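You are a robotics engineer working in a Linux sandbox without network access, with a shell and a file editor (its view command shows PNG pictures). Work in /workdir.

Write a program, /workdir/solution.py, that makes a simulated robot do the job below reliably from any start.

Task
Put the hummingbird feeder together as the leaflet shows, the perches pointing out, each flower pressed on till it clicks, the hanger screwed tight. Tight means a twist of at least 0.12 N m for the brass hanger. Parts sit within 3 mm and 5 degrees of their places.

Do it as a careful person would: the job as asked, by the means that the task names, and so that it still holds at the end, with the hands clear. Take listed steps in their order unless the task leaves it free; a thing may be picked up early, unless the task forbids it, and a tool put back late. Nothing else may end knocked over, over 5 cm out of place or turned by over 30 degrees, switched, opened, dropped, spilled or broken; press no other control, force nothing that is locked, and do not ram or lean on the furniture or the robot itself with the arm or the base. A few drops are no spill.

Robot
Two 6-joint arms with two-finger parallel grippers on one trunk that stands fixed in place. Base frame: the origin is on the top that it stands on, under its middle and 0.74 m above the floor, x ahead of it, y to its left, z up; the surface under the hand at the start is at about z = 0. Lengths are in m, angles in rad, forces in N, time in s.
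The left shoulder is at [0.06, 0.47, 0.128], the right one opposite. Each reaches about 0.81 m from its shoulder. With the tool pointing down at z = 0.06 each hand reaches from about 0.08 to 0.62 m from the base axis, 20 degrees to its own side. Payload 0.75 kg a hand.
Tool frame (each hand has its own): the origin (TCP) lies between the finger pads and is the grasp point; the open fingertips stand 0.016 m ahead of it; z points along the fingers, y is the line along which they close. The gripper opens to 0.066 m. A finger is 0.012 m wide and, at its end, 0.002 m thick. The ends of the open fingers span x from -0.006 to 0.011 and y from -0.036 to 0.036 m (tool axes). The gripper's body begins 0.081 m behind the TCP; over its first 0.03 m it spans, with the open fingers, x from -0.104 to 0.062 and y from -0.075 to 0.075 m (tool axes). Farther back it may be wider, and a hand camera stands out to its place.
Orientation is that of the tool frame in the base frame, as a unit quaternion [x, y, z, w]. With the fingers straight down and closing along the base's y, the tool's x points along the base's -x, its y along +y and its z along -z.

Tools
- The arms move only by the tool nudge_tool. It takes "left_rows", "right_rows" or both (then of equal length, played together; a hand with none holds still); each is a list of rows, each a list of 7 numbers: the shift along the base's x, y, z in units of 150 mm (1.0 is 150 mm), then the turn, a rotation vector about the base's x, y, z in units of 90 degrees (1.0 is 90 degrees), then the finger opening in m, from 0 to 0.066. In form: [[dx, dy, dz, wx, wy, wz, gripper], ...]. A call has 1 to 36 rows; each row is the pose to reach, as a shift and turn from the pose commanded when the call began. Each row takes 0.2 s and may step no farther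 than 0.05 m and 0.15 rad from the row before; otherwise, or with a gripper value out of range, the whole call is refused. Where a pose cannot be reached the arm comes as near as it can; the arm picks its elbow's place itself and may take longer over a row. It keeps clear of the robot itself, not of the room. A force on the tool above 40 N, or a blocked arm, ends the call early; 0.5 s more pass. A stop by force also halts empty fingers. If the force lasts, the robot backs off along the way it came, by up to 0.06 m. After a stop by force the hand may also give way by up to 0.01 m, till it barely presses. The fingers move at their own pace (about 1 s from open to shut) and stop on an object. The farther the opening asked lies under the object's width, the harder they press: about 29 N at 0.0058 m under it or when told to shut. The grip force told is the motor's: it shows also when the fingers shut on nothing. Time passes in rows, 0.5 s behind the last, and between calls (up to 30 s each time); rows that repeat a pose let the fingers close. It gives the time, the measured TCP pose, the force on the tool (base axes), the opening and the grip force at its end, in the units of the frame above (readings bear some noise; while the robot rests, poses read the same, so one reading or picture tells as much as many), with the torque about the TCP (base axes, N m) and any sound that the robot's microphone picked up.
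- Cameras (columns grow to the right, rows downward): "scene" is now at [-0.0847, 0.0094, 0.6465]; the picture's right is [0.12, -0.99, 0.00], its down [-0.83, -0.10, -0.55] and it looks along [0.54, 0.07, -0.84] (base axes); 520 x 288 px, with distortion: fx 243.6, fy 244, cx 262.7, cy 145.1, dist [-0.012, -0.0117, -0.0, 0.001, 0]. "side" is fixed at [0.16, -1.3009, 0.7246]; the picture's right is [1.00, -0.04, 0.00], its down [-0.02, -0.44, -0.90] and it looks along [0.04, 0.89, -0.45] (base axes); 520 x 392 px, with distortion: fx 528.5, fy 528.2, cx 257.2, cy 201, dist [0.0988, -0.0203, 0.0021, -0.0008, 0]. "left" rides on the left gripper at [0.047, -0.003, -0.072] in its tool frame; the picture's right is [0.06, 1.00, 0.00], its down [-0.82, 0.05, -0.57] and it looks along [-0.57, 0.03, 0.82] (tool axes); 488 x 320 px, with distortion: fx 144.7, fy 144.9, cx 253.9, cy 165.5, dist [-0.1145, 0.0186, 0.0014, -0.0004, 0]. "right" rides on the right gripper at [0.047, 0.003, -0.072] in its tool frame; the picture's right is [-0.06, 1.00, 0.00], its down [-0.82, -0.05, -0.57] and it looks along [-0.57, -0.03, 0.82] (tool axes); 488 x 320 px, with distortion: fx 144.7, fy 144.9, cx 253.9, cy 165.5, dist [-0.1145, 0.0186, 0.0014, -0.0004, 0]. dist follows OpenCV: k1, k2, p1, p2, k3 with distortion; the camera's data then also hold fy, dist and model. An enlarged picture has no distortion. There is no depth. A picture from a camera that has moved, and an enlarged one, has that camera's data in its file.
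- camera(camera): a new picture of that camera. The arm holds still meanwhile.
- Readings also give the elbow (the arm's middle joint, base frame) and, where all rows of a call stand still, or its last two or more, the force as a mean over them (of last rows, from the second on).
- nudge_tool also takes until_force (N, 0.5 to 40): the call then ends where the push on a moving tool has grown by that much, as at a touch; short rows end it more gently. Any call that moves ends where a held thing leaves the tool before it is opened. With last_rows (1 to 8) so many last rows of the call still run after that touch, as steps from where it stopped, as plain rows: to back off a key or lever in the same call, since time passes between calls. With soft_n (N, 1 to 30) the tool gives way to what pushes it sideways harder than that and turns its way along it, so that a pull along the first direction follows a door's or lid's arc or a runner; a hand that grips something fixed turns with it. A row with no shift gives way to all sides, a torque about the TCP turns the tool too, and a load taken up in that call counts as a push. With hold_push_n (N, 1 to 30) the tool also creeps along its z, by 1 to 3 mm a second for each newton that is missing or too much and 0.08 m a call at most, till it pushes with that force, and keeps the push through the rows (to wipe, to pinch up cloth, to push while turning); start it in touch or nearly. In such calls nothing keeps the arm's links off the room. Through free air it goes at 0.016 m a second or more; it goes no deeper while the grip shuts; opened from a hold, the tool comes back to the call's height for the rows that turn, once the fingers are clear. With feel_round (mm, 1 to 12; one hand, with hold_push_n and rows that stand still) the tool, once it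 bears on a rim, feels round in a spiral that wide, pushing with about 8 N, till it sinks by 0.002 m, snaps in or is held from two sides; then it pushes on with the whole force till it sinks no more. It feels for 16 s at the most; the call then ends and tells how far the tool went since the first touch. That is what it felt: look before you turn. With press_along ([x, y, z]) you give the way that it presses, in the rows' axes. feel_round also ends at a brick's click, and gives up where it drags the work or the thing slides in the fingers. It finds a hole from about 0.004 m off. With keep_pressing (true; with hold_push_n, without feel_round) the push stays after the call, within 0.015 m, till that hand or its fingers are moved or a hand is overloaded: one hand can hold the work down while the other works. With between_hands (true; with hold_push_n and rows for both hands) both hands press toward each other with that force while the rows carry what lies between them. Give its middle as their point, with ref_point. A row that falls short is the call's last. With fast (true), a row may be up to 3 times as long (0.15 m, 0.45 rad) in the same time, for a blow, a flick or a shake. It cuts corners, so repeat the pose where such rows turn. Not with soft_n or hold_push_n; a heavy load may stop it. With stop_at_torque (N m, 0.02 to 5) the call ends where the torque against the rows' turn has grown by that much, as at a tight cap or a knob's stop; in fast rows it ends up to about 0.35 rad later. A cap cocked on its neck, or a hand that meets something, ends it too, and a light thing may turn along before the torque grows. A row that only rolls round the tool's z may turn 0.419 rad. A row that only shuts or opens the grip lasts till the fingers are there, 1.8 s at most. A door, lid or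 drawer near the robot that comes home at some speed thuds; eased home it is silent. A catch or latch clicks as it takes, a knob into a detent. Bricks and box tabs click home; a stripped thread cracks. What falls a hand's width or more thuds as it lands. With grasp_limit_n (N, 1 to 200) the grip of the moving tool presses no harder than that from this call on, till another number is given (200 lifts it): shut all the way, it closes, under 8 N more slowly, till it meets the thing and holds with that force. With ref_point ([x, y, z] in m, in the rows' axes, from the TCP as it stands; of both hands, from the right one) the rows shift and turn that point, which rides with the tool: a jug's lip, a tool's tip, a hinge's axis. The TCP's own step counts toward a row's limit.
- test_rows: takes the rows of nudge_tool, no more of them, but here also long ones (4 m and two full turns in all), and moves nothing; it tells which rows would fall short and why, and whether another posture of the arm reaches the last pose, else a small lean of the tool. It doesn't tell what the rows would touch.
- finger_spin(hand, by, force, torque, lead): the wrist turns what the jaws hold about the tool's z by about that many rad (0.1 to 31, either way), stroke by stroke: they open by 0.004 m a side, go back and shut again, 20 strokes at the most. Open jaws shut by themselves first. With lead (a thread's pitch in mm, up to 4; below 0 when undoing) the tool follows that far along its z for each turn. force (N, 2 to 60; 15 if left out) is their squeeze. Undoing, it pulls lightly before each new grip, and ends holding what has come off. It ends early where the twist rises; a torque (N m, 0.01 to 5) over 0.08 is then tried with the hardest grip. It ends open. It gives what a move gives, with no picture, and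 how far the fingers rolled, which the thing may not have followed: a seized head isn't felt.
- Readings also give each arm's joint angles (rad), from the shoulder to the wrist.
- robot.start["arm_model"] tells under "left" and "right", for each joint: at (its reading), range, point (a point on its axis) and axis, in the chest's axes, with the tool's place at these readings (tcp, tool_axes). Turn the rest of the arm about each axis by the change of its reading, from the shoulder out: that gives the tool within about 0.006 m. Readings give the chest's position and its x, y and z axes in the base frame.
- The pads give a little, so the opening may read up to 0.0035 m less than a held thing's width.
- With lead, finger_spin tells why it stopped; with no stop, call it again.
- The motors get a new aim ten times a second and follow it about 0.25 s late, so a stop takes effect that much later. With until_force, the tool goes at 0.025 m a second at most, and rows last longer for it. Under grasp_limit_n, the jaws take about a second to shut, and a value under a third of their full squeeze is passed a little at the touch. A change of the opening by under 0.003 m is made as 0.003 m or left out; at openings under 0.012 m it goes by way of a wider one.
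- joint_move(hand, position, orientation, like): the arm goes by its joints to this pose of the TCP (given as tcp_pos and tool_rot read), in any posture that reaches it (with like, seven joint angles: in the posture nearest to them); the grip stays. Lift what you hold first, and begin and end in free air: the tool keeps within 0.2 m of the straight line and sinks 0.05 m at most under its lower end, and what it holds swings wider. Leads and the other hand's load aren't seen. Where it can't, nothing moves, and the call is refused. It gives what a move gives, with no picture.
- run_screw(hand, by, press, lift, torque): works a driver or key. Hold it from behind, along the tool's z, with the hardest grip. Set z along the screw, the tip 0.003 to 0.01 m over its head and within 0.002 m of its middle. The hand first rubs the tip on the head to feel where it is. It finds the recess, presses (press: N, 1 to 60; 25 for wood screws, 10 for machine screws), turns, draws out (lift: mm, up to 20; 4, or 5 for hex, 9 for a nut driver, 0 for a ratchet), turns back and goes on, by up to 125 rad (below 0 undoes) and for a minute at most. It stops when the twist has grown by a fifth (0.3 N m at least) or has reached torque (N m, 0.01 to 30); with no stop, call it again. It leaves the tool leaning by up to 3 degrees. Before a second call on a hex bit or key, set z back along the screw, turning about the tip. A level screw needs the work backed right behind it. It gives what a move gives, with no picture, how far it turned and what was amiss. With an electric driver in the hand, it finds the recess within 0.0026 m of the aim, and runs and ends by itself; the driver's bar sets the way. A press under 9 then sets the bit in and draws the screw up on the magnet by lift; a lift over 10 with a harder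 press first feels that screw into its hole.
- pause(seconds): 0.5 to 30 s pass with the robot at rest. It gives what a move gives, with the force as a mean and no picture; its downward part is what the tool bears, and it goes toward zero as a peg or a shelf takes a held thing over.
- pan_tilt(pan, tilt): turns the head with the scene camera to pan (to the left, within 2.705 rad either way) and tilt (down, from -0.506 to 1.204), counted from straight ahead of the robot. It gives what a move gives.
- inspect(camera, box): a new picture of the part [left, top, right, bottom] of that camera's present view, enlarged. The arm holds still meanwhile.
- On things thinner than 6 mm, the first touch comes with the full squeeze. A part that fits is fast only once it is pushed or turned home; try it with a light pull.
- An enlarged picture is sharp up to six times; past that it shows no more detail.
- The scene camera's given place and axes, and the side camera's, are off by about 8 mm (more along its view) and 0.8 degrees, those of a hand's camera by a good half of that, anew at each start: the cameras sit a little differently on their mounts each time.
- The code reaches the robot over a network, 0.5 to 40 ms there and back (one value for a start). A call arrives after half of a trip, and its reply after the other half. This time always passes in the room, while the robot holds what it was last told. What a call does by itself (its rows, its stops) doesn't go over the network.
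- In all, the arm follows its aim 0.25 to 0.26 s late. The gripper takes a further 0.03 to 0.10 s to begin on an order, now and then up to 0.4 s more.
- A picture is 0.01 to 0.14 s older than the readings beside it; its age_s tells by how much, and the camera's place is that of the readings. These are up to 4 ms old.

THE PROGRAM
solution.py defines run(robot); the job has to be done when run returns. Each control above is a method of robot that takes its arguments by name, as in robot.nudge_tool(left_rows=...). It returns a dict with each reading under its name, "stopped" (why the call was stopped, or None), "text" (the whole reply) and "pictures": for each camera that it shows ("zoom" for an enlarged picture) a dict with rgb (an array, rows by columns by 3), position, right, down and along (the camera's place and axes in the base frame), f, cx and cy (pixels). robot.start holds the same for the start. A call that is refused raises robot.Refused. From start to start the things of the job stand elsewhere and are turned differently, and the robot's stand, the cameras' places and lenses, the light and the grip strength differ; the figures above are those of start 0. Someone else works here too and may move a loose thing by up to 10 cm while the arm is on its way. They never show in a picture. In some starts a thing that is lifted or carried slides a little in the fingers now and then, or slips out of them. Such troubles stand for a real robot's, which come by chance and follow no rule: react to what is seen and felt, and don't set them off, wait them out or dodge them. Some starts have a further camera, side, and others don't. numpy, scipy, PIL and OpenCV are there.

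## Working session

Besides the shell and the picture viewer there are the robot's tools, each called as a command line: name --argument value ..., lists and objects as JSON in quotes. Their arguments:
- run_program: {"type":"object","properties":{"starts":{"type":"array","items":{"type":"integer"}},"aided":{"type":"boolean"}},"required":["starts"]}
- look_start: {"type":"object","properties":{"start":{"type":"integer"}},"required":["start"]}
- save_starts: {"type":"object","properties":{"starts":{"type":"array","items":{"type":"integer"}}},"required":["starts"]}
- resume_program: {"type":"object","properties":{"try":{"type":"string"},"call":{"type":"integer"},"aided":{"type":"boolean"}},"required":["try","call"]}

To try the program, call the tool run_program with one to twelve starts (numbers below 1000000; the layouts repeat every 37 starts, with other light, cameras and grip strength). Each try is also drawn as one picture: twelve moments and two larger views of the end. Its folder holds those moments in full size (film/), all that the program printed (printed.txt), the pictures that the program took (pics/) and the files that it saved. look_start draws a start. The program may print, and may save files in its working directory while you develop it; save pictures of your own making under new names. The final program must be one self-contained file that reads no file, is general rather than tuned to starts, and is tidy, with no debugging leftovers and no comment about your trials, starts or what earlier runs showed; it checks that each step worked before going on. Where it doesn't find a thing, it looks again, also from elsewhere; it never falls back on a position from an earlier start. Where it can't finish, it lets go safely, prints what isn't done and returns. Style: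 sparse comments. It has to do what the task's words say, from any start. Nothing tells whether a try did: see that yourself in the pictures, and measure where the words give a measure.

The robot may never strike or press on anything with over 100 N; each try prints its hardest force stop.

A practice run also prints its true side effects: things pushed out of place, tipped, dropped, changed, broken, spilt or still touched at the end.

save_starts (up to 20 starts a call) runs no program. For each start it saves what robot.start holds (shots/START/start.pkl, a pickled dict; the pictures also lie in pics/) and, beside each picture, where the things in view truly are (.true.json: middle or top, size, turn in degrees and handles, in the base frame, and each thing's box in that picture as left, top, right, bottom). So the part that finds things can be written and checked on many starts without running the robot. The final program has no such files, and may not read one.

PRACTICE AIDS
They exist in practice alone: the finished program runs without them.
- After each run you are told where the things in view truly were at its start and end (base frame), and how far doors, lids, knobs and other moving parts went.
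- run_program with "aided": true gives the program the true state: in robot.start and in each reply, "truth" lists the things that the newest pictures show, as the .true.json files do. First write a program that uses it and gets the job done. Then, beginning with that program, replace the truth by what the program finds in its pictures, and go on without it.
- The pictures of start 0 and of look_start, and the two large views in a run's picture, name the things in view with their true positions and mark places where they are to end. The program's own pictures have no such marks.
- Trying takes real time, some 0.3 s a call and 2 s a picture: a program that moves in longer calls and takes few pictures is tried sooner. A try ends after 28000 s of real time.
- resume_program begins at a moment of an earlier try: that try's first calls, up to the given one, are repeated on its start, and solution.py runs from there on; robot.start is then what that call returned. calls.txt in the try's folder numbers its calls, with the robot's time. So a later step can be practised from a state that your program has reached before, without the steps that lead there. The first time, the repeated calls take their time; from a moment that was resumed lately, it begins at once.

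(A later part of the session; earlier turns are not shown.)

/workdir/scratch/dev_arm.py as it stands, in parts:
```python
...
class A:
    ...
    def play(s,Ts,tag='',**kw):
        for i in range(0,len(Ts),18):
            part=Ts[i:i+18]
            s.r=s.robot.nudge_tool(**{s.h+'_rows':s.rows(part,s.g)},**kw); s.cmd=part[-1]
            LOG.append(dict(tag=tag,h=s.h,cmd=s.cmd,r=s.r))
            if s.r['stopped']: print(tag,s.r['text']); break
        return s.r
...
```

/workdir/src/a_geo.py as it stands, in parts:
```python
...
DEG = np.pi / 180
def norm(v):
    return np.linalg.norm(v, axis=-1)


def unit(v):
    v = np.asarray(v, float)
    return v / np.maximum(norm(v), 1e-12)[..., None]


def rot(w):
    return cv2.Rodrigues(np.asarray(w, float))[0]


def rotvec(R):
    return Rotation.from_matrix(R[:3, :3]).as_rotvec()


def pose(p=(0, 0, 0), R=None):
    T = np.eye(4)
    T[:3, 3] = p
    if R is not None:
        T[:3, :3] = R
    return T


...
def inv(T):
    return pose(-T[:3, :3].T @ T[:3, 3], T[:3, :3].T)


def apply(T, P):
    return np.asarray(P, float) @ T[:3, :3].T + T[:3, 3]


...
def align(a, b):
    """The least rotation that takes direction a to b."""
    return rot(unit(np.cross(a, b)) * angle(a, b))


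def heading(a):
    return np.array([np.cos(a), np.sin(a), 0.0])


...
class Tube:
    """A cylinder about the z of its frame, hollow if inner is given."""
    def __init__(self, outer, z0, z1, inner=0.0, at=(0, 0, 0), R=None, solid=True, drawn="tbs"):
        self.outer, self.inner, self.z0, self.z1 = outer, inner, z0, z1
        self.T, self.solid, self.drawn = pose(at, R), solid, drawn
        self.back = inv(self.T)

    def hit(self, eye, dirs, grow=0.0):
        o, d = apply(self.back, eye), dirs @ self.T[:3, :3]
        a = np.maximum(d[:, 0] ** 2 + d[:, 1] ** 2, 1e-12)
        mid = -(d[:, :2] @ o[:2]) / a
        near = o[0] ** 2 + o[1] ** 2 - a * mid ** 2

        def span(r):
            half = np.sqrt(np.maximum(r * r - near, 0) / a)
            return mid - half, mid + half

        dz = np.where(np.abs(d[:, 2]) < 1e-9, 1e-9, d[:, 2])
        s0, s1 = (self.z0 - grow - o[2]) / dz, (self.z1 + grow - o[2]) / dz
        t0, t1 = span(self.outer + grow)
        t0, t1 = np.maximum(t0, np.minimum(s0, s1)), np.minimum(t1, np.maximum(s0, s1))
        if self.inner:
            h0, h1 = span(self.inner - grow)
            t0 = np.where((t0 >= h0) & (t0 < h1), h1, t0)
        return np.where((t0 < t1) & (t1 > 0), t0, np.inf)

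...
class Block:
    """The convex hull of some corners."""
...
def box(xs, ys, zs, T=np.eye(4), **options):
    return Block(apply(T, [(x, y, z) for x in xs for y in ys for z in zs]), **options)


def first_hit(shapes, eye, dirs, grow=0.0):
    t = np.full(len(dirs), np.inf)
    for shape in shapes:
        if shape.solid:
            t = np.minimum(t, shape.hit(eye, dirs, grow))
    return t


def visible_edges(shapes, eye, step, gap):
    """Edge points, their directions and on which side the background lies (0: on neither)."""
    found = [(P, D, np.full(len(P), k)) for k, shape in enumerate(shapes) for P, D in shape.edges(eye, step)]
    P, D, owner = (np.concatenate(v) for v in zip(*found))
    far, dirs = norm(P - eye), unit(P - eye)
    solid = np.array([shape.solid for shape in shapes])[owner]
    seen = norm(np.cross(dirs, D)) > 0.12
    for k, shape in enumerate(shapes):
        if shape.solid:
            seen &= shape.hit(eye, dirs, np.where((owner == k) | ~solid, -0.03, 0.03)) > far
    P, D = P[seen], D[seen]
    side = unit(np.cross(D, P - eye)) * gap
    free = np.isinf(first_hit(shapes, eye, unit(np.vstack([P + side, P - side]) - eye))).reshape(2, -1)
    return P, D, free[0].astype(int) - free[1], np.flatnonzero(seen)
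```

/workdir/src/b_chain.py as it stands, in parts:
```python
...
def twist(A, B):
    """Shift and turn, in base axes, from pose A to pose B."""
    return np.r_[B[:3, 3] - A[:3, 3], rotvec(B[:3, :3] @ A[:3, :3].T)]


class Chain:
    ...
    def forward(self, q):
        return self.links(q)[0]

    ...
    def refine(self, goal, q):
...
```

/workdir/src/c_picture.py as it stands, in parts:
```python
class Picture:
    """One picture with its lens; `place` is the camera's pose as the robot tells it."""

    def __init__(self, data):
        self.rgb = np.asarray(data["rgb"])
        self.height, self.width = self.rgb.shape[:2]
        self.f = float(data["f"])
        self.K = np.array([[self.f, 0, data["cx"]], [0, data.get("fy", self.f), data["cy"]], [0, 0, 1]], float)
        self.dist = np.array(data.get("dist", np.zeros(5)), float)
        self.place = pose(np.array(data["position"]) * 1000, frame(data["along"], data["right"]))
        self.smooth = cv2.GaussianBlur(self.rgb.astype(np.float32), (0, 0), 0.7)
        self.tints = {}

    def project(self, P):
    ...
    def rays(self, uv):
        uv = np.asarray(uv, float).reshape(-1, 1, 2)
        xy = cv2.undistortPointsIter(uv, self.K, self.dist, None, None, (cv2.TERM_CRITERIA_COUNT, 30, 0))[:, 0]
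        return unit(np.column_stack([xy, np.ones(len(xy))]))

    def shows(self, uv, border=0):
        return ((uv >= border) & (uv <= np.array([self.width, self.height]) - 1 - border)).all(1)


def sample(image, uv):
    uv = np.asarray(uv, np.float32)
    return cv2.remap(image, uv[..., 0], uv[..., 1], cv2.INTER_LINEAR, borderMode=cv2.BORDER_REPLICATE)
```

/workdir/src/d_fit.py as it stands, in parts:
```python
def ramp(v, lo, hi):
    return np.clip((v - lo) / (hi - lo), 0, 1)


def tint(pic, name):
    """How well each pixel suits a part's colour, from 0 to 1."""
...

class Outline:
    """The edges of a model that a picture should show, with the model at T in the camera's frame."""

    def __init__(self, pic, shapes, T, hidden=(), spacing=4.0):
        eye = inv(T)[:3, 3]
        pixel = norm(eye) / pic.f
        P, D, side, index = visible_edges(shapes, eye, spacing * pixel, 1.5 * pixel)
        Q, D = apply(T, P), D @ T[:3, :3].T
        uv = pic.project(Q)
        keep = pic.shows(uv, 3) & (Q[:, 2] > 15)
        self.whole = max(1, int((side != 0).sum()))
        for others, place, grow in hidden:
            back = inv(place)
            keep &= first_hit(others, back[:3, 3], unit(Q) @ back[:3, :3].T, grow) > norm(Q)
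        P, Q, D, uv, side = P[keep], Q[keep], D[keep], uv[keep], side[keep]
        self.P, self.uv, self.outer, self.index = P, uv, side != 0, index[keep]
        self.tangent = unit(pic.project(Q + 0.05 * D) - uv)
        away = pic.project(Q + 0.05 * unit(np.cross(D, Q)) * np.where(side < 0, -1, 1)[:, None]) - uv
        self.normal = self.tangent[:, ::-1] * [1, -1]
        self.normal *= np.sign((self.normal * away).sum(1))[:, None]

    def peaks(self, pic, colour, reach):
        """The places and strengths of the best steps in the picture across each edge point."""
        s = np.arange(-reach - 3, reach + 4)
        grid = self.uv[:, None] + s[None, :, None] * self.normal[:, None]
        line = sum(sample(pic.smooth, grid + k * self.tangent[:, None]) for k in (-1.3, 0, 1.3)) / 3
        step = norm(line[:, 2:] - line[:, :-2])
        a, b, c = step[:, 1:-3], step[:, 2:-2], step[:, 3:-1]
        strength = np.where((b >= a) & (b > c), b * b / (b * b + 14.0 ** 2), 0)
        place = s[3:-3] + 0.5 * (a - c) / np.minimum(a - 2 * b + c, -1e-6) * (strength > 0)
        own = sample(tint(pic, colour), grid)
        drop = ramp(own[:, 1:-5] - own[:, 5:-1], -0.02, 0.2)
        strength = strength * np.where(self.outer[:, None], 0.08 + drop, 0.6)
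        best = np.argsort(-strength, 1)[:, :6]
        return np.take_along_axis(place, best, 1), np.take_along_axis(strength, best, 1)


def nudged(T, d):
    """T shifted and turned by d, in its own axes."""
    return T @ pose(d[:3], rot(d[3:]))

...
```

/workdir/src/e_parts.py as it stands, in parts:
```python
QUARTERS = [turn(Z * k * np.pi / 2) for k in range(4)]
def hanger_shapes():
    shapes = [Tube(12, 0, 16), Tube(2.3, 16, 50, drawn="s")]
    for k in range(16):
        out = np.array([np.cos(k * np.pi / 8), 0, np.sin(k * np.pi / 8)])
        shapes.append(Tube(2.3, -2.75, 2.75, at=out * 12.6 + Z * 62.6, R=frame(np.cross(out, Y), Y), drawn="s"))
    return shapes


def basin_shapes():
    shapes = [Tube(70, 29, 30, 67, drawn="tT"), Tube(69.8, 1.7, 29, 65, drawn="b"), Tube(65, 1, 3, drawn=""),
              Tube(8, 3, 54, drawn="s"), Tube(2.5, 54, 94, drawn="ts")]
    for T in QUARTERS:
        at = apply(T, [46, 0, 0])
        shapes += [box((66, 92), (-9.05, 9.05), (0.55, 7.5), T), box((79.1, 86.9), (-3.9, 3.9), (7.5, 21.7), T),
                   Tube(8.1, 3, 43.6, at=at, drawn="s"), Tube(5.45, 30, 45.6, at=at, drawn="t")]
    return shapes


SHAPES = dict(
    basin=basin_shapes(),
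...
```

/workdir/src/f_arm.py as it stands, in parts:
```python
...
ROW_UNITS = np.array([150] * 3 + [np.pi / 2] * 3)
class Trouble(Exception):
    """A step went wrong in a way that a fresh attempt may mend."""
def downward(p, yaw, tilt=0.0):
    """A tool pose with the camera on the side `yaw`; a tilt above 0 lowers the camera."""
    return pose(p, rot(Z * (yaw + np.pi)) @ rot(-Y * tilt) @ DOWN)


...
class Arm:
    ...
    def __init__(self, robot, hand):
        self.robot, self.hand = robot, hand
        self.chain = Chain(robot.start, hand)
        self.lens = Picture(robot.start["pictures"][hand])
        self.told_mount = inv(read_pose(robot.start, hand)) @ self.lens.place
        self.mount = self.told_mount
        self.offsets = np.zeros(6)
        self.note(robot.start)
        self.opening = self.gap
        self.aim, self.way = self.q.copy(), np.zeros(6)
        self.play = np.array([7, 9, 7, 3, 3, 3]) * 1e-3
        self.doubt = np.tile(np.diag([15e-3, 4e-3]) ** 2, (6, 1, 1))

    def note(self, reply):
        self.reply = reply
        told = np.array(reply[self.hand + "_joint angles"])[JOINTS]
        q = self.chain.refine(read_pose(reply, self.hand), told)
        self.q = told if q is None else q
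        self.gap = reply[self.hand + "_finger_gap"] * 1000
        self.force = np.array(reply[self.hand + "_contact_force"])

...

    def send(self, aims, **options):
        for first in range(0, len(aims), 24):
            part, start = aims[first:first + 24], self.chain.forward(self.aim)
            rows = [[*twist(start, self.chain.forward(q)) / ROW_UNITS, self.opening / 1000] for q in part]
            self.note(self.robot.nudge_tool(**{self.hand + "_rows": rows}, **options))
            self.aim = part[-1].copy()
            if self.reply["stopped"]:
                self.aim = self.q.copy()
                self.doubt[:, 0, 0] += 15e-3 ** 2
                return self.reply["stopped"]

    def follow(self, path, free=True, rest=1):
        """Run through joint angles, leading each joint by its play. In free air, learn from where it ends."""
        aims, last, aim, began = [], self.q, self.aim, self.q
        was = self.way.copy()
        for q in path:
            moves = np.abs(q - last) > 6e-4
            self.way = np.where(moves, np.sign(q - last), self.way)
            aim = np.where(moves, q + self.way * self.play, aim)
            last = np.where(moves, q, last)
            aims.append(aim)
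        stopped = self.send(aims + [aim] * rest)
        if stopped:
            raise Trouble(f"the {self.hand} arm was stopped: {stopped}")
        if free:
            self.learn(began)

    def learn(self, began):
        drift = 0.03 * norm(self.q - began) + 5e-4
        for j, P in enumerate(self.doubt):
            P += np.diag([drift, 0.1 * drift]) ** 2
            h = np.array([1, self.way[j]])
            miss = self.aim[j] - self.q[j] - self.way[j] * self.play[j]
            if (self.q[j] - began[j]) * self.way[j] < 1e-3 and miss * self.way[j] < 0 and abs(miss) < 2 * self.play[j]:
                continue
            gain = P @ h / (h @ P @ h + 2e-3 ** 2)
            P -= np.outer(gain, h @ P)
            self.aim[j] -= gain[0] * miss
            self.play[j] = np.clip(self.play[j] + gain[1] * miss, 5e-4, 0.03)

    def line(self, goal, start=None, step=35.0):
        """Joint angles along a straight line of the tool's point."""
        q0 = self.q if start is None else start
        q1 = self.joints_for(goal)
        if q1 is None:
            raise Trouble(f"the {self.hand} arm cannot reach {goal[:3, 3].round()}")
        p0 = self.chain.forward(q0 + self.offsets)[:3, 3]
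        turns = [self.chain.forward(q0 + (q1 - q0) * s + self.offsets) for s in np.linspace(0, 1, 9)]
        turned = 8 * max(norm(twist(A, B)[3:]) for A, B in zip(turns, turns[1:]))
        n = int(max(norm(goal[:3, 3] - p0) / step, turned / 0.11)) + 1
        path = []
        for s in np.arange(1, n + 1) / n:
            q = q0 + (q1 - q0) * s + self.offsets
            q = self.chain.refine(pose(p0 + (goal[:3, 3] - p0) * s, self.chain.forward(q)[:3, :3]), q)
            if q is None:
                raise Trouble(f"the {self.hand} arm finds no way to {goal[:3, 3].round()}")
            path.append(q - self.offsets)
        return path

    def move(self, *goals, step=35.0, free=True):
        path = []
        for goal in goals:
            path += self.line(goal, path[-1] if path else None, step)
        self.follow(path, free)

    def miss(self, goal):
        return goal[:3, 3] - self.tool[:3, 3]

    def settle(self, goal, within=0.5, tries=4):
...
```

View /workdir/scratch/b.png

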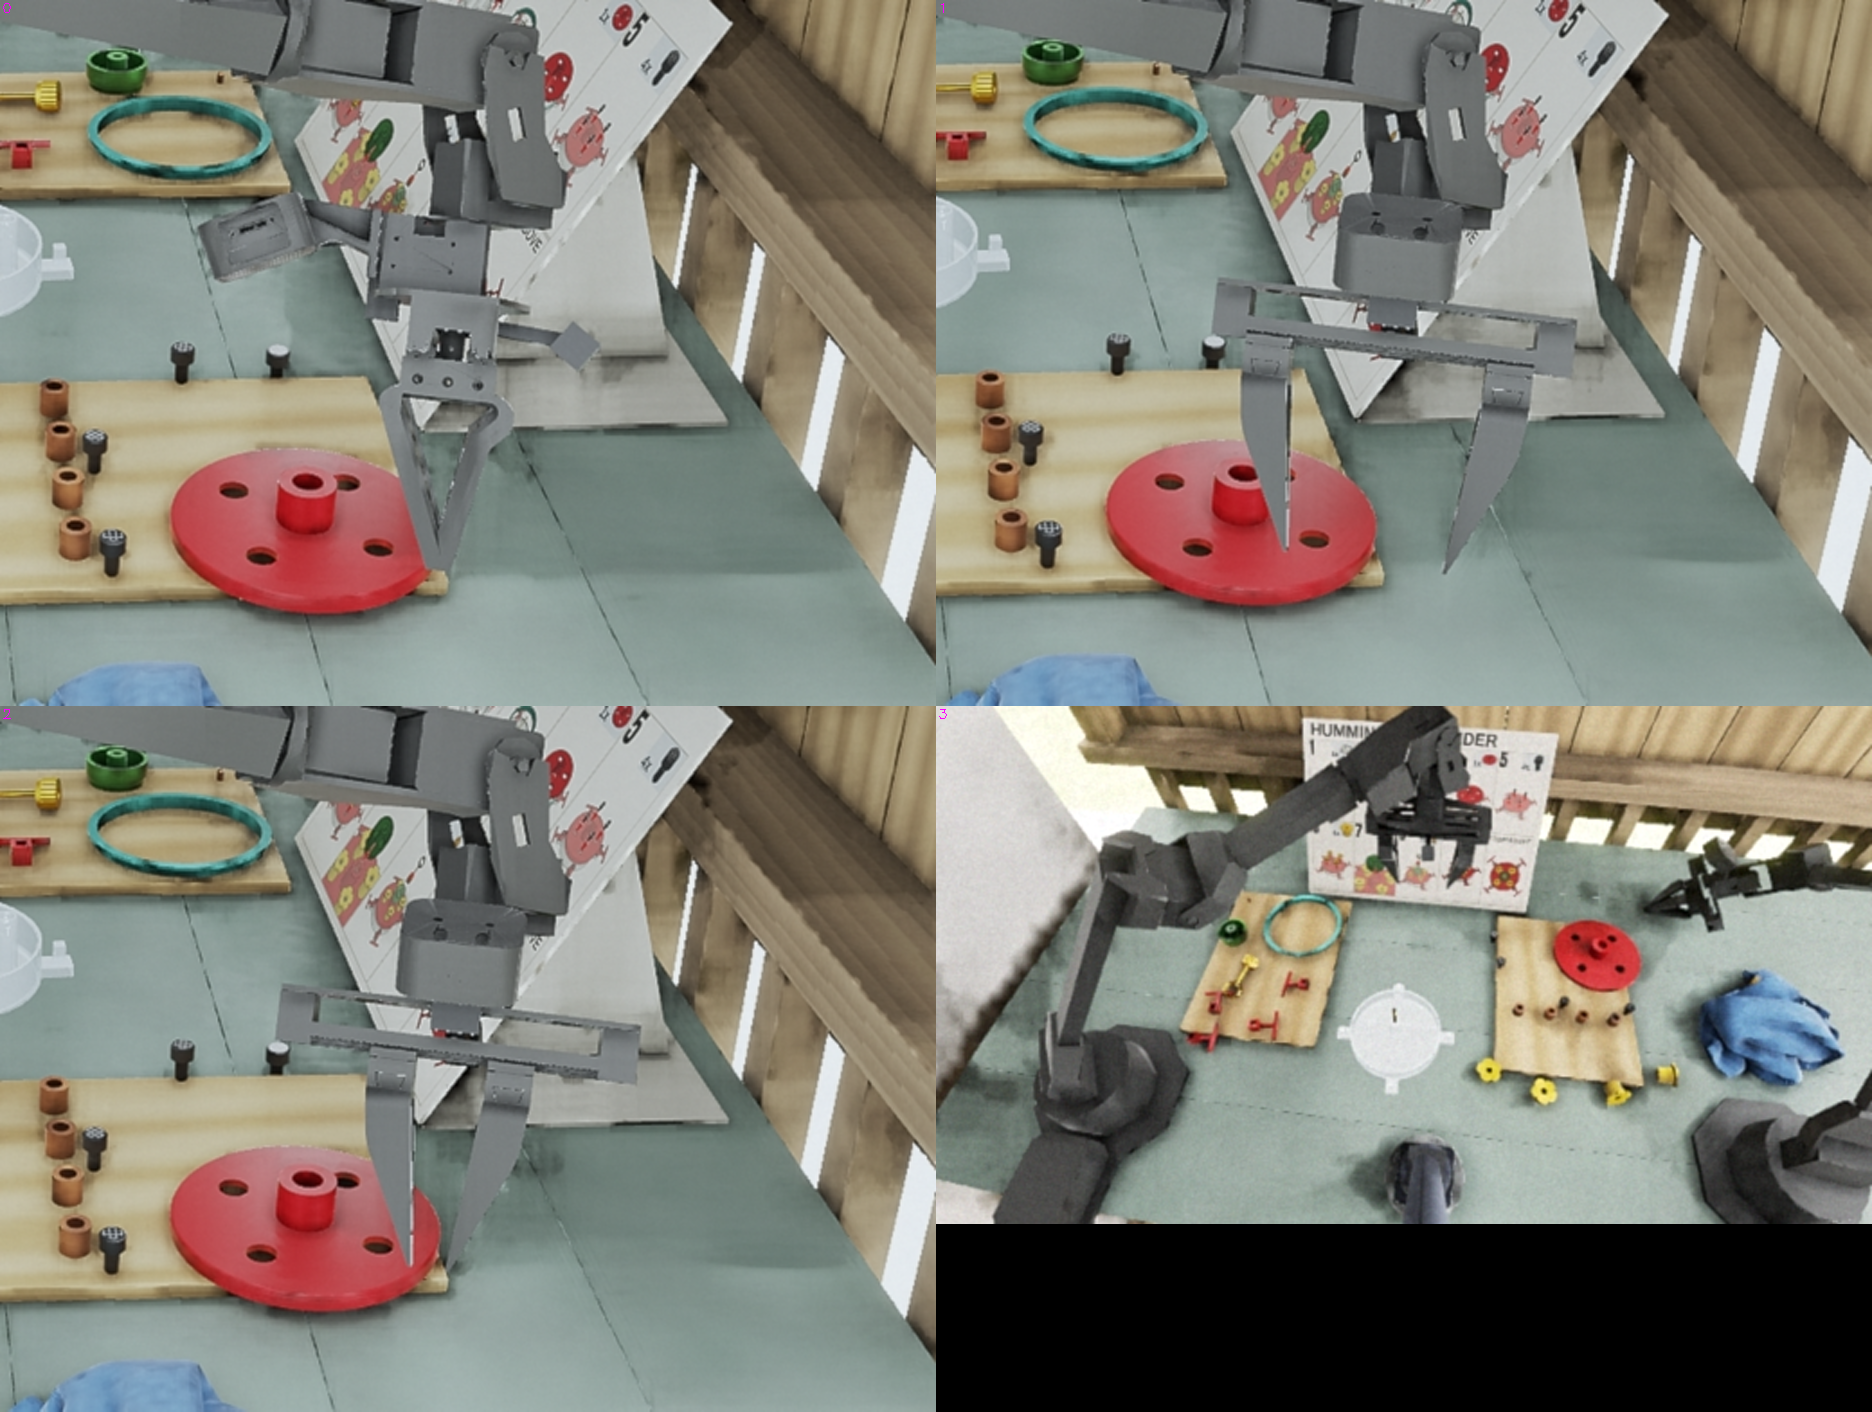

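```bash
cd /workdir
python3 - <<'E'
import re
s=open('/workdir/src/a_geo.py').read()
s=s.replace('''        self.T, self.solid, self.drawn = pose(at, R), solid, drawn
        self.back = inv(self.T)
''','''        self.T, self.solid, self.drawn = pose(at, R), solid, drawn
        self.back = inv(self.T)

    def moved(self, T):
        T = T @ self.T
        return Tube(self.outer, self.z0, self.z1, self.inner, T[:3, 3], T[:3, :3], self.solid, self.drawn)
''')
s=s.replace('''    def hit(self, eye, dirs, grow=0.0):
        slope =''','''    def moved(self, T):
        return Block(apply(T, self.corners), self.solid, self.lines)

    def hit(self, eye, dirs, grow=0.0):
        slope =''')
s=s[:s.index('def visible_edges')]+'''class Model:
    """Shapes, each with the name of its colour."""

    def __init__(self, colour, shapes):
        self.shapes, self.colours = list(shapes), [colour] * len(shapes)

    def plus(self, other, T=np.eye(4)):
        both = Model(None, self.shapes + [shape.moved(T) for shape in other.shapes])
        both.colours = self.colours + other.colours
        return both

    def distance(self, P):
        return np.min([shape.distance(P) for shape in self.shapes if shape.solid], 0)

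    def edges(self, eye, step, gap):
        """Visible edge points, their directions, the side of the background (0: neither) and their shapes."""
        found = [(P, D, np.full(len(P), k)) for k, shape in enumerate(self.shapes) for P, D in shape.edges(eye, step)]
        P, D, owner = (np.concatenate(v) for v in zip(*found))
        far, dirs = norm(P - eye), unit(P - eye)
        solid = np.array([shape.solid for shape in self.shapes])[owner]
        seen = norm(np.cross(dirs, D)) > 0.12
        for k, shape in enumerate(self.shapes):
            if shape.solid:
                seen &= shape.hit(eye, dirs, np.where((owner == k) | ~solid, -0.03, 0.03)) > far
        P, D = P[seen], D[seen]
        side = unit(np.cross(D, P - eye)) * gap
        free = np.isinf(first_hit(self.shapes, eye, unit(np.vstack([P + side, P - side]) - eye))).reshape(2, -1)
        return P, D, free[0].astype(int) - free[1], owner[seen]
'''
open('/workdir/src/a_geo.py','w').write(s)

s=open('/workdir/src/c_picture.py').read()
s=s.replace('''    """One picture with its lens; `place` is the camera's pose as the robot tells it."""''','''    """One picture with its lens. `place` is the camera's pose; `hidden` lists models in the way, with their poses."""''')
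s=s.replace("        self.tints = {}\n","        self.tints, self.hidden = {}, []\n")
s=s.replace('''    def shows(self''','''    def pixels(self, P):
        return self.project(apply(inv(self.place), P))

    def ground(self, uv, z):
        dirs = self.rays(uv) @ self.place[:3, :3].T
        return self.place[:3, 3] + dirs * ((z - self.place[2, 3]) / np.minimum(dirs[:, 2], -0.05))[:, None]

    def clear(self, P):
        """Which of these points nothing hides."""
        free = np.ones(len(P), bool)
        for model, T in self.hidden:
            eye, Q = apply(inv(T), self.place[:3, 3]), apply(inv(T), P)
            free &= first_hit(model.shapes, eye, unit(Q - eye), 0.6) > norm(Q - eye)
        return free

    def shows(self''')
open('/workdir/src/c_picture.py','w').write(s)

s=open('/workdir/src/d_fit.py').read()
s=s[:s.index('class Outline')]+'''class Outline:
    """The edges that a picture should show of a model at the pose W."""

    def __init__(self, pic, model, W, spacing=4.0):
        self.pic, T = pic, inv(pic.place) @ W
        eye = inv(T)[:3, 3]
        pixel = norm(eye) / pic.f
        P, D, side, owner = model.edges(eye, spacing * pixel, 1.5 * pixel)
        Q, D = apply(T, P), D @ T[:3, :3].T
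        uv = pic.project(Q)
        keep = pic.shows(uv, 3) & (Q[:, 2] > 15) & pic.clear(apply(W, P))
        self.share = (keep & (side != 0)).sum() / max(1, (side != 0).sum())
        P, Q, D, uv, side = P[keep], Q[keep], D[keep], uv[keep], side[keep]
        self.P, self.uv, self.outer, self.colours = P, uv, side != 0, np.array(model.colours)[owner[keep]]
        self.tangent = unit(pic.project(Q + 0.05 * D) - uv)
        away = pic.project(Q + 0.05 * unit(np.cross(D, Q)) * np.where(side < 0, -1, 1)[:, None]) - uv
        self.normal = self.tangent[:, ::-1] * [1, -1]
        self.normal *= np.sign((self.normal * away).sum(1))[:, None]

    def search(self, reach):
        """Find the places and strengths of the best steps in the picture across each edge point."""
        s = np.arange(-reach - 3, reach + 4)
        grid = self.uv[:, None] + s[None, :, None] * self.normal[:, None]
        line = sum(sample(self.pic.smooth, grid + k * self.tangent[:, None]) for k in (-1.3, 0, 1.3)) / 3
        step = norm(line[:, 2:] - line[:, :-2])
        a, b, c = step[:, 1:-3], step[:, 2:-2], step[:, 3:-1]
        strength = np.where((b >= a) & (b > c), b * b / (b * b + 14.0 ** 2), 0)
        place = s[3:-3] + 0.5 * (a - c) / np.minimum(a - 2 * b + c, -1e-6) * (strength > 0)
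        own = np.zeros(grid.shape[:2])
        for colour in set(self.colours):
            own[self.colours == colour] = sample(tint(self.pic, colour), grid[self.colours == colour])
        drop = ramp(own[:, 1:-5] - own[:, 5:-1], -0.02, 0.2)
        strength = strength * np.where(self.outer[:, None], 0.08 + drop, 0.6)
        best = np.argsort(-strength, 1)[:, :6]
        self.steps, self.strength = np.take_along_axis(place, best, 1), np.take_along_axis(strength, best, 1)

    def pull(self, W, blur):
        """Normal equations for a shift and turn of the model in its own axes."""
        T = inv(self.pic.place) @ W
        Q = apply(T, self.P)
        uv = self.pic.project(Q)
        G = np.column_stack([((self.pic.project(Q + 0.01 * a) - uv) * self.normal).sum(1) for a in T[:3, :3].T]) * 100
        J = np.hstack([G, np.cross(self.P, G)])
        off = self.steps - ((uv - self.uv) * self.normal).sum(1)[:, None]
        self.met = np.minimum(1, (self.strength * np.exp(-0.5 * (off / 1.2) ** 2)).max(1) / 0.5)
        share = self.strength * np.exp(-0.5 * (off / blur) ** 2)
        total = share.sum(1) + 1e-9
        weight = total / (total + 0.15) * np.minimum(1, total + 0.3) * min(1, 80 / len(total)) / (0.5 * blur) ** 2
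        return J.T @ (J * weight[:, None]), J.T @ (weight * (share * off).sum(1) / total)


def nudged(T, d):
    """T shifted and turned by d, in its own axes."""
    return T @ pose(d[:3], rot(d[3:]))


def difference(A, B):
    """The nudge from A to B."""
    off = inv(A) @ B
    return np.r_[off[:3, 3], rotvec(off)]


def trust(shift, degrees, R=np.eye(3)):
    """Weights for a prior with these spreads along and about the axes R."""
    both = np.kron(np.eye(2), R)
    return both @ np.diag(np.r_[np.broadcast_to(shift, 3), np.broadcast_to(degrees, 3) * DEG] ** -2.0) @ both.T


class Fit:
    """A model's edges pulled onto those of some pictures. `score` is the share of its outline that was met.

    The prior holds the weights of six deviations from `expected`, the first guess if there is none."""

    def __init__(self, pics, model, W, reach, prior, expected=None):
        expected = W if expected is None else expected
        self.W, self.score, self.inner, self.share = W, 0.0, 0.0, 0.0
        for span, blurs in ((reach, np.geomspace(reach / 2, 2, 6)), (5, (2, 1.5, 1.2, 1, 1)), (3, (1, 0.8, 0.8))):
            lines = [Outline(pic, model, W) for pic in pics]
            lines = [line for line in lines if line.outer.sum() >= 8]
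            if not lines:
                return
            for line in lines:
                line.search(int(span))
            for blur in blurs:
                H, g = map(sum, zip(*(line.pull(W, blur) for line in lines)))
                damping = np.diag([0.02] * 3 + [30] * 3)
                W = nudged(W, np.linalg.solve(H + prior + damping, g + prior @ difference(W, expected)))
        self.W, self.weights, self.share = W, H, max(line.share for line in lines)
        self.score = np.mean([line.met[line.outer].mean() for line in lines])
        self.inner = np.mean([line.met[~line.outer].sum() / max(8, (~line.outer).sum()) for line in lines])


def slide(pic, model, W, reach):
    """Swing the model across the picture to where its outline suits its colour best."""
    line = Outline(pic, model, W, spacing=6.0)
    if line.outer.sum() < 8:
        return W, 0.0
    stride = max(1.5, reach / 14)
    s = np.arange(-14, 15) * stride
    shifts, score = np.stack(np.meshgrid(s, s), -1).reshape(-1, 1, 2), 0
    for colour in set(line.colours[line.outer]):
        own = cv2.GaussianBlur(tint(pic, colour), (0, 0), stride * 0.7)
        mine = line.outer & (line.colours == colour)
        uv, out = line.uv[mine] + shifts, 1.5 * stride * line.normal[mine]
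        score += np.clip(sample(own, uv - out) - sample(own, uv + out), -0.2, 0.6).sum(1) / 0.6 / line.outer.sum()
    best = np.argmax(score * (1 - 0.1 * (norm(shifts[:, 0]) / reach) ** 2))
    a, b = pic.rays(line.uv.mean(0) + [(0, 0), shifts[best, 0]]) @ pic.place[:3, :3].T
    eye, middle = pic.place[:3, 3], apply(W, line.P.mean(0))
    return pose((align(a, b) - np.eye(3)) @ (middle - eye)) @ W, score[best]
'''
open('/workdir/src/d_fit.py','w').write(s)

s=open('/workdir/src/e_parts.py').read()
s=s[:s.index('SHAPES = ')]+'''ROD = Model("brass", [Tube(2.5, 54, 94, drawn="ts")])
MODELS = dict(
    basin=Model("white", basin_shapes()).plus(ROD),
    perch=Model("red", [
        box((-7.35, 7.35), (-7.35, 7.35), (0, 16)), box((-4.45, 4.45), (-4.45, 4.45), (15.99, 16.01), solid=False),
        box((6.35, 31), (-2.9, 2.9), (0.8, 5.4)), Tube(2.8, -24, 24, at=(31, 0, 3), R=rot(X * np.pi / 2))]),
    gasket=Model("teal", [Tube(70, 8.2, 10.5, 62.7, drawn="tbT"), Tube(65, 0, 8.2, 62.7, drawn="bB")]),
    cover=Model("red", [Tube(74.2, 0, 9.5, drawn="tb"), Tube(16, 9.5, 34, 8.4, drawn="tTs")] + [
        Tube(8.2, 0, 9.5, at=apply(T, [46, 0, 0]), solid=False, drawn="t") for T in QUARTERS]),
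    guard=Model("dark", [Tube(4, 1.5, 15.3, drawn="s"), Tube(3, 0, 2, drawn="b"), Tube(7.45, 15.3, 23.4),
                         Tube(5.5, 20, 24.8, drawn="t")]),
    flower=Model("yellow", [
        Tube(11.4, 0, 20, 9.1, drawn="bsB"), Tube(4.5, 20, 20.7, drawn="t", solid=False), Tube(8, 20, 20.6, drawn="")] + [
        Tube(8.85, 20, 22.4, at=9.1 * heading(k * 0.4 * np.pi), drawn="tb") for k in range(5)]),
    moat=Model("green", [Tube(25, 20, 21, 21.8, drawn="tT"), Tube(22, 0, 20, 21, drawn="b"),
                         Tube(21.8, 0, 3, 3.5, drawn=""), Tube(8, 3, 25, 3.5, drawn="tTs")]),
    hanger=Model("brass", hanger_shapes()))


def fingers(gap):
    tip = [(x, y, 15.3) for y in (0, 1.5) for x in (8, -2)]
    waist = [(x, y, -25) for y in (4, 20) for x in (15.8, -16.6)]
    knee = [(x, y, z) for y in (4.5, 23) for x, z in ((23, -40), (30, -50), (26, -60), (-25, -55))]
    shapes = []
    for side in (-1, 1):
        for corners, lines in ((tip + waist, [(0, 1), (0, 2), (0, 4), (2, 6), (1, 5)]), (waist + knee, [])):
            shapes.append(Block([(x, side * (gap / 2 + y), z) for x, y, z in corners], lines=lines))
    return Model("dark", shapes)
'''
s=s.replace('''              Tube(8, 3, 54, drawn="s"), Tube(2.5, 54, 94, drawn="ts")]''','''              Tube(8, 3, 54, drawn="s")]''')
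open('/workdir/src/e_parts.py','w').write(s)

s=open('/workdir/src/f_arm.py').read()
a=s.index('    def send(');b=s.index('    def line(')
s=s[:a]+'''    def send(self, aims, **options):
        """Command these joint angles, one after the other. Gives the reason if the robot stopped."""
        steps = [self.aim]
        for q in aims:
            step = twist(self.chain.forward(steps[-1]), self.chain.forward(q))
            n = int(max(norm(step[:3]) / 47, norm(step[3:]) / 0.14)) + 1
            steps += list(np.linspace(steps[-1], q, n + 1)[1:])
        for first in range(1, len(steps), 24):
            part, start = steps[first:first + 24], self.chain.forward(self.aim)
            rows = [[*twist(start, self.chain.forward(q)) / ROW_UNITS, self.opening / 1000] for q in part]
            self.note(self.robot.nudge_tool(**{self.hand + "_rows": rows}, **options))
            self.aim = part[-1].copy()
            if self.reply["stopped"]:
                self.aim = self.q.copy()
                self.doubt[:, 0, 0] += 15e-3 ** 2
                return self.reply["stopped"]

    def follow(self, path, free=True):
        """Run through joint angles, leading each joint by its play. In free air, learn from where it ends."""
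        aims, last, aim, began = [], self.q, self.aim, self.q
        for q in path:
            moves = np.abs(q - last) > 8e-4
            self.way = np.where(moves, np.sign(q - last), self.way)
            aim = np.where(moves, q + self.way * self.play, aim)
            last = np.where(moves, q, last)
            aims.append(aim)
        stopped = self.send(aims)
        if stopped:
            raise Trouble(f"the {self.hand} arm was stopped: {stopped}")
        if free:
            self.learn(began)

    def learn(self, began):
        """A Kalman step for each joint: how far off the aim is, and how wide the play."""
        far = norm(self.q - began)
        for j, P in enumerate(self.doubt):
            P += np.diag([0.04 * far + 5e-4, 3e-4]) ** 2
            h = np.array([1, self.way[j]])
            miss = self.aim[j] - self.q[j] - self.way[j] * self.play[j]
            if abs(self.q[j] - began[j]) < 1e-3 and -2 * self.play[j] < miss * self.way[j] < 0:
                continue
            gain = P @ h / (h @ P @ h + (2.5e-3 + min(0.02 * far, 4e-3)) ** 2)
            P -= np.outer(gain, h @ P)
            self.aim[j] -= gain[0] * miss
            self.play[j] = np.clip(self.play[j] + gain[1] * miss, 1e-3, 0.03)

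    def limber(self):
        """Rock all joints to and fro to learn their play."""
        middle = self.q
        for side in (1, -1, 1, -1, 1, -1):
            self.follow([middle + side * np.array([6, 6, -6, 6, 6, 6]) * s for s in (5e-4, 1.5e-3)])

'''+s[b:]
s=s.replace('''        for goal in goals:
            path += self.line(goal, path[-1] if path else None, step)
        self.follow(path, free)
''','''        for goal in goals:
            path += self.line(goal, path[-1] if path else None, step)
        before = path[-2] if len(path) > 1 else self.q
        if norm(path[-1] - before) > 0.03:
            path.insert(-1, path[-1] + unit(before - path[-1]) * 0.012)
        self.follow(path, free)
''')
s=s.replace("self.opening = self.gap","self.opening, self.load = min(self.gap, 66), None")
s+='''
    def picture(self, P):
        """An enlarged picture of the hand's camera that takes in these points."""
        uv = self.lens.project(apply(inv(self.tool @ self.mount), P))
        pic = enlarged(self.robot, self.hand, self.lens, uv)
        told = pic.place @ inv(self.told_mount)
        q = self.chain.refine(told, self.q)
        pic.told, pic.q = pic.place, self.q if q is None else q
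        pic.tool = self.chain.forward(pic.q + self.offsets)
        pic.place = pic.tool @ self.mount
        pic.hidden = [(fingers(self.gap), pic.tool)]
        return pic

    def facing(self, point, distance, yaw, tilt=0.0, lean=22 * DEG):
        """The tool pose from which the camera sees a point `lean` off the fingers' direction."""
        T = downward((0, 0, 0), yaw, tilt)
        seen = self.mount[:3, 3] + distance * np.array([-np.sin(lean), 0, np.cos(lean)])
        return pose(point - apply(T, seen)) @ T
'''
open('/workdir/src/f_arm.py','w').write(s)

s=open('/workdir/src/c_picture.py').read()
s+='''

def enlarged(robot, camera, lens, uv):
    size = np.array([lens.width, lens.height])
    low, high = np.clip(uv.min(0), 0, size), np.clip(uv.max(0), 0, size)
    half = size / 2 * np.clip(((high - low) / size).max(), 1 / 6, 1)
    middle = np.clip((low + high) / 2, half, size - half)
    reply = robot.inspect(camera=camera, box=[int(round(v)) for v in (*(middle - half), *(middle + half))])
    return Picture(reply["pictures"]["zoom"])


def ball(centre, radius):
    return centre + radius * unit([(x, y, z) for x in (-1, 0, 1) for y in (-1, 0, 1) for z in (-1, 0, 1)])
'''
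open('/workdir/src/c_picture.py','w').write(s)
E
cat > tools/lib.py <<'E'
import glob,pickle,sys
for _f in sorted(glob.glob('/workdir/src/[a-y]_*.py')):
    exec(compile(open(_f).read(),_f,'exec'))
np.set_printoptions(precision=2,suppress=True,linewidth=200)
exec(open('/workdir/tools/draw.py').read())
def load(run): return pickle.load(open(glob.glob(f'/workdir/runs/{run}*/log.pkl')[0],'rb'))
E
cat > tools/draw.py <<'E'
from PIL import Image
def sheet(ims,out,cols=4,scale=1.0,labels=None):
    ims=[cv2.resize(np.ascontiguousarray(i),None,fx=scale,fy=scale,interpolation=cv2.INTER_CUBIC if scale>1 else cv2.INTER_AREA) for i in ims]
    w=max(i.shape[1] for i in ims);h=max(i.shape[0] for i in ims)
    M=np.zeros((h*((len(ims)+cols-1)//cols),w*cols,3),np.uint8)
    for k,i in enumerate(ims):
        y,x=(k//cols)*h,(k%cols)*w
        M[y:y+i.shape[0],x:x+i.shape[1]]=i
        cv2.putText(M,str(labels[k] if labels else k),(x+2,y+12),cv2.FONT_HERSHEY_SIMPLEX,0.45,(255,0,255),1)
    Image.fromarray(M).save(out)
def draw(pic,model,W,scale=1,im=None,col=(0,255,0)):
    if im is None: im=cv2.resize(pic.rgb,None,fx=scale,fy=scale,interpolation=cv2.INTER_CUBIC)
    l=Outline(pic,model,W,spacing=5)
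    for (u,v),o in zip(l.uv,l.outer):
        cv2.circle(im,(int(round(((u+.5)*scale-.5)*16)),int(round(((v+.5)*scale-.5)*16))),10,(0,0,255) if o else col,-1,cv2.LINE_AA,4)
    return im
E
python3 - <<'E'
import pickle
S=pickle.load(open('/workdir/shots/0/start.pkl','rb'))
print(S.keys()); print(S['text'][-1500:])
E
```

```text
dict_keys(['stopped', 'text', 't', 'left_tcp_pos', 'left_tool_rot', 'left_contact_force', 'left_torque', 'left_finger_gap', 'left_finger_force', 'left_joint angles', 'left_elbow', 'right_tcp_pos', 'right_tool_rot', 'right_contact_force', 'right_torque', 'right_finger_gap', 'right_finger_force', 'right_joint angles', 'right_elbow', 'chest position', 'chest axes', 'head pan, tilt', 'pictures', 'arm_model'])
t: 0.0
left_tcp_pos: [0.3497, 0.0438, 0.2137]
left_tool_rot: [0.003, 1.0, 0.01, -0.007]
left_contact_force: [0.6, 0.0, -0.5]
left_torque: [-0.01, -0.03, 0.0]
left_finger_gap: 0.066
left_finger_force: 0.0
left_joint angles: [0.974, 0.672, 0.0, 0.602, 0.002, 1.892, 0.967]
left_elbow: [0.191, 0.2768, 0.326]
right_tcp_pos: [0.3055, -0.2854, 0.2825]
right_tool_rot: [-0.002, 1.0, -0.005, -0.008]
right_contact_force: [1.0, 0.6, -0.3]
right_torque: [-0.01, -0.05, -0.01]
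right_finger_gap: 0.066
right_finger_force: 0.1
right_joint angles: [0.644, -0.147, 0.0, 1.555, 0.002, 1.754, 0.641]
right_elbow: [0.0721, -0.461, 0.434]
chest position: [-0.0001, -0.0, 0.1281]
chest axes: [[1.0, 0.0, 0.0], [0.0, 1.0, 0.0], [0.0, 0.0, 1.0]]
head pan, tilt: [0.124, 0.993]
```

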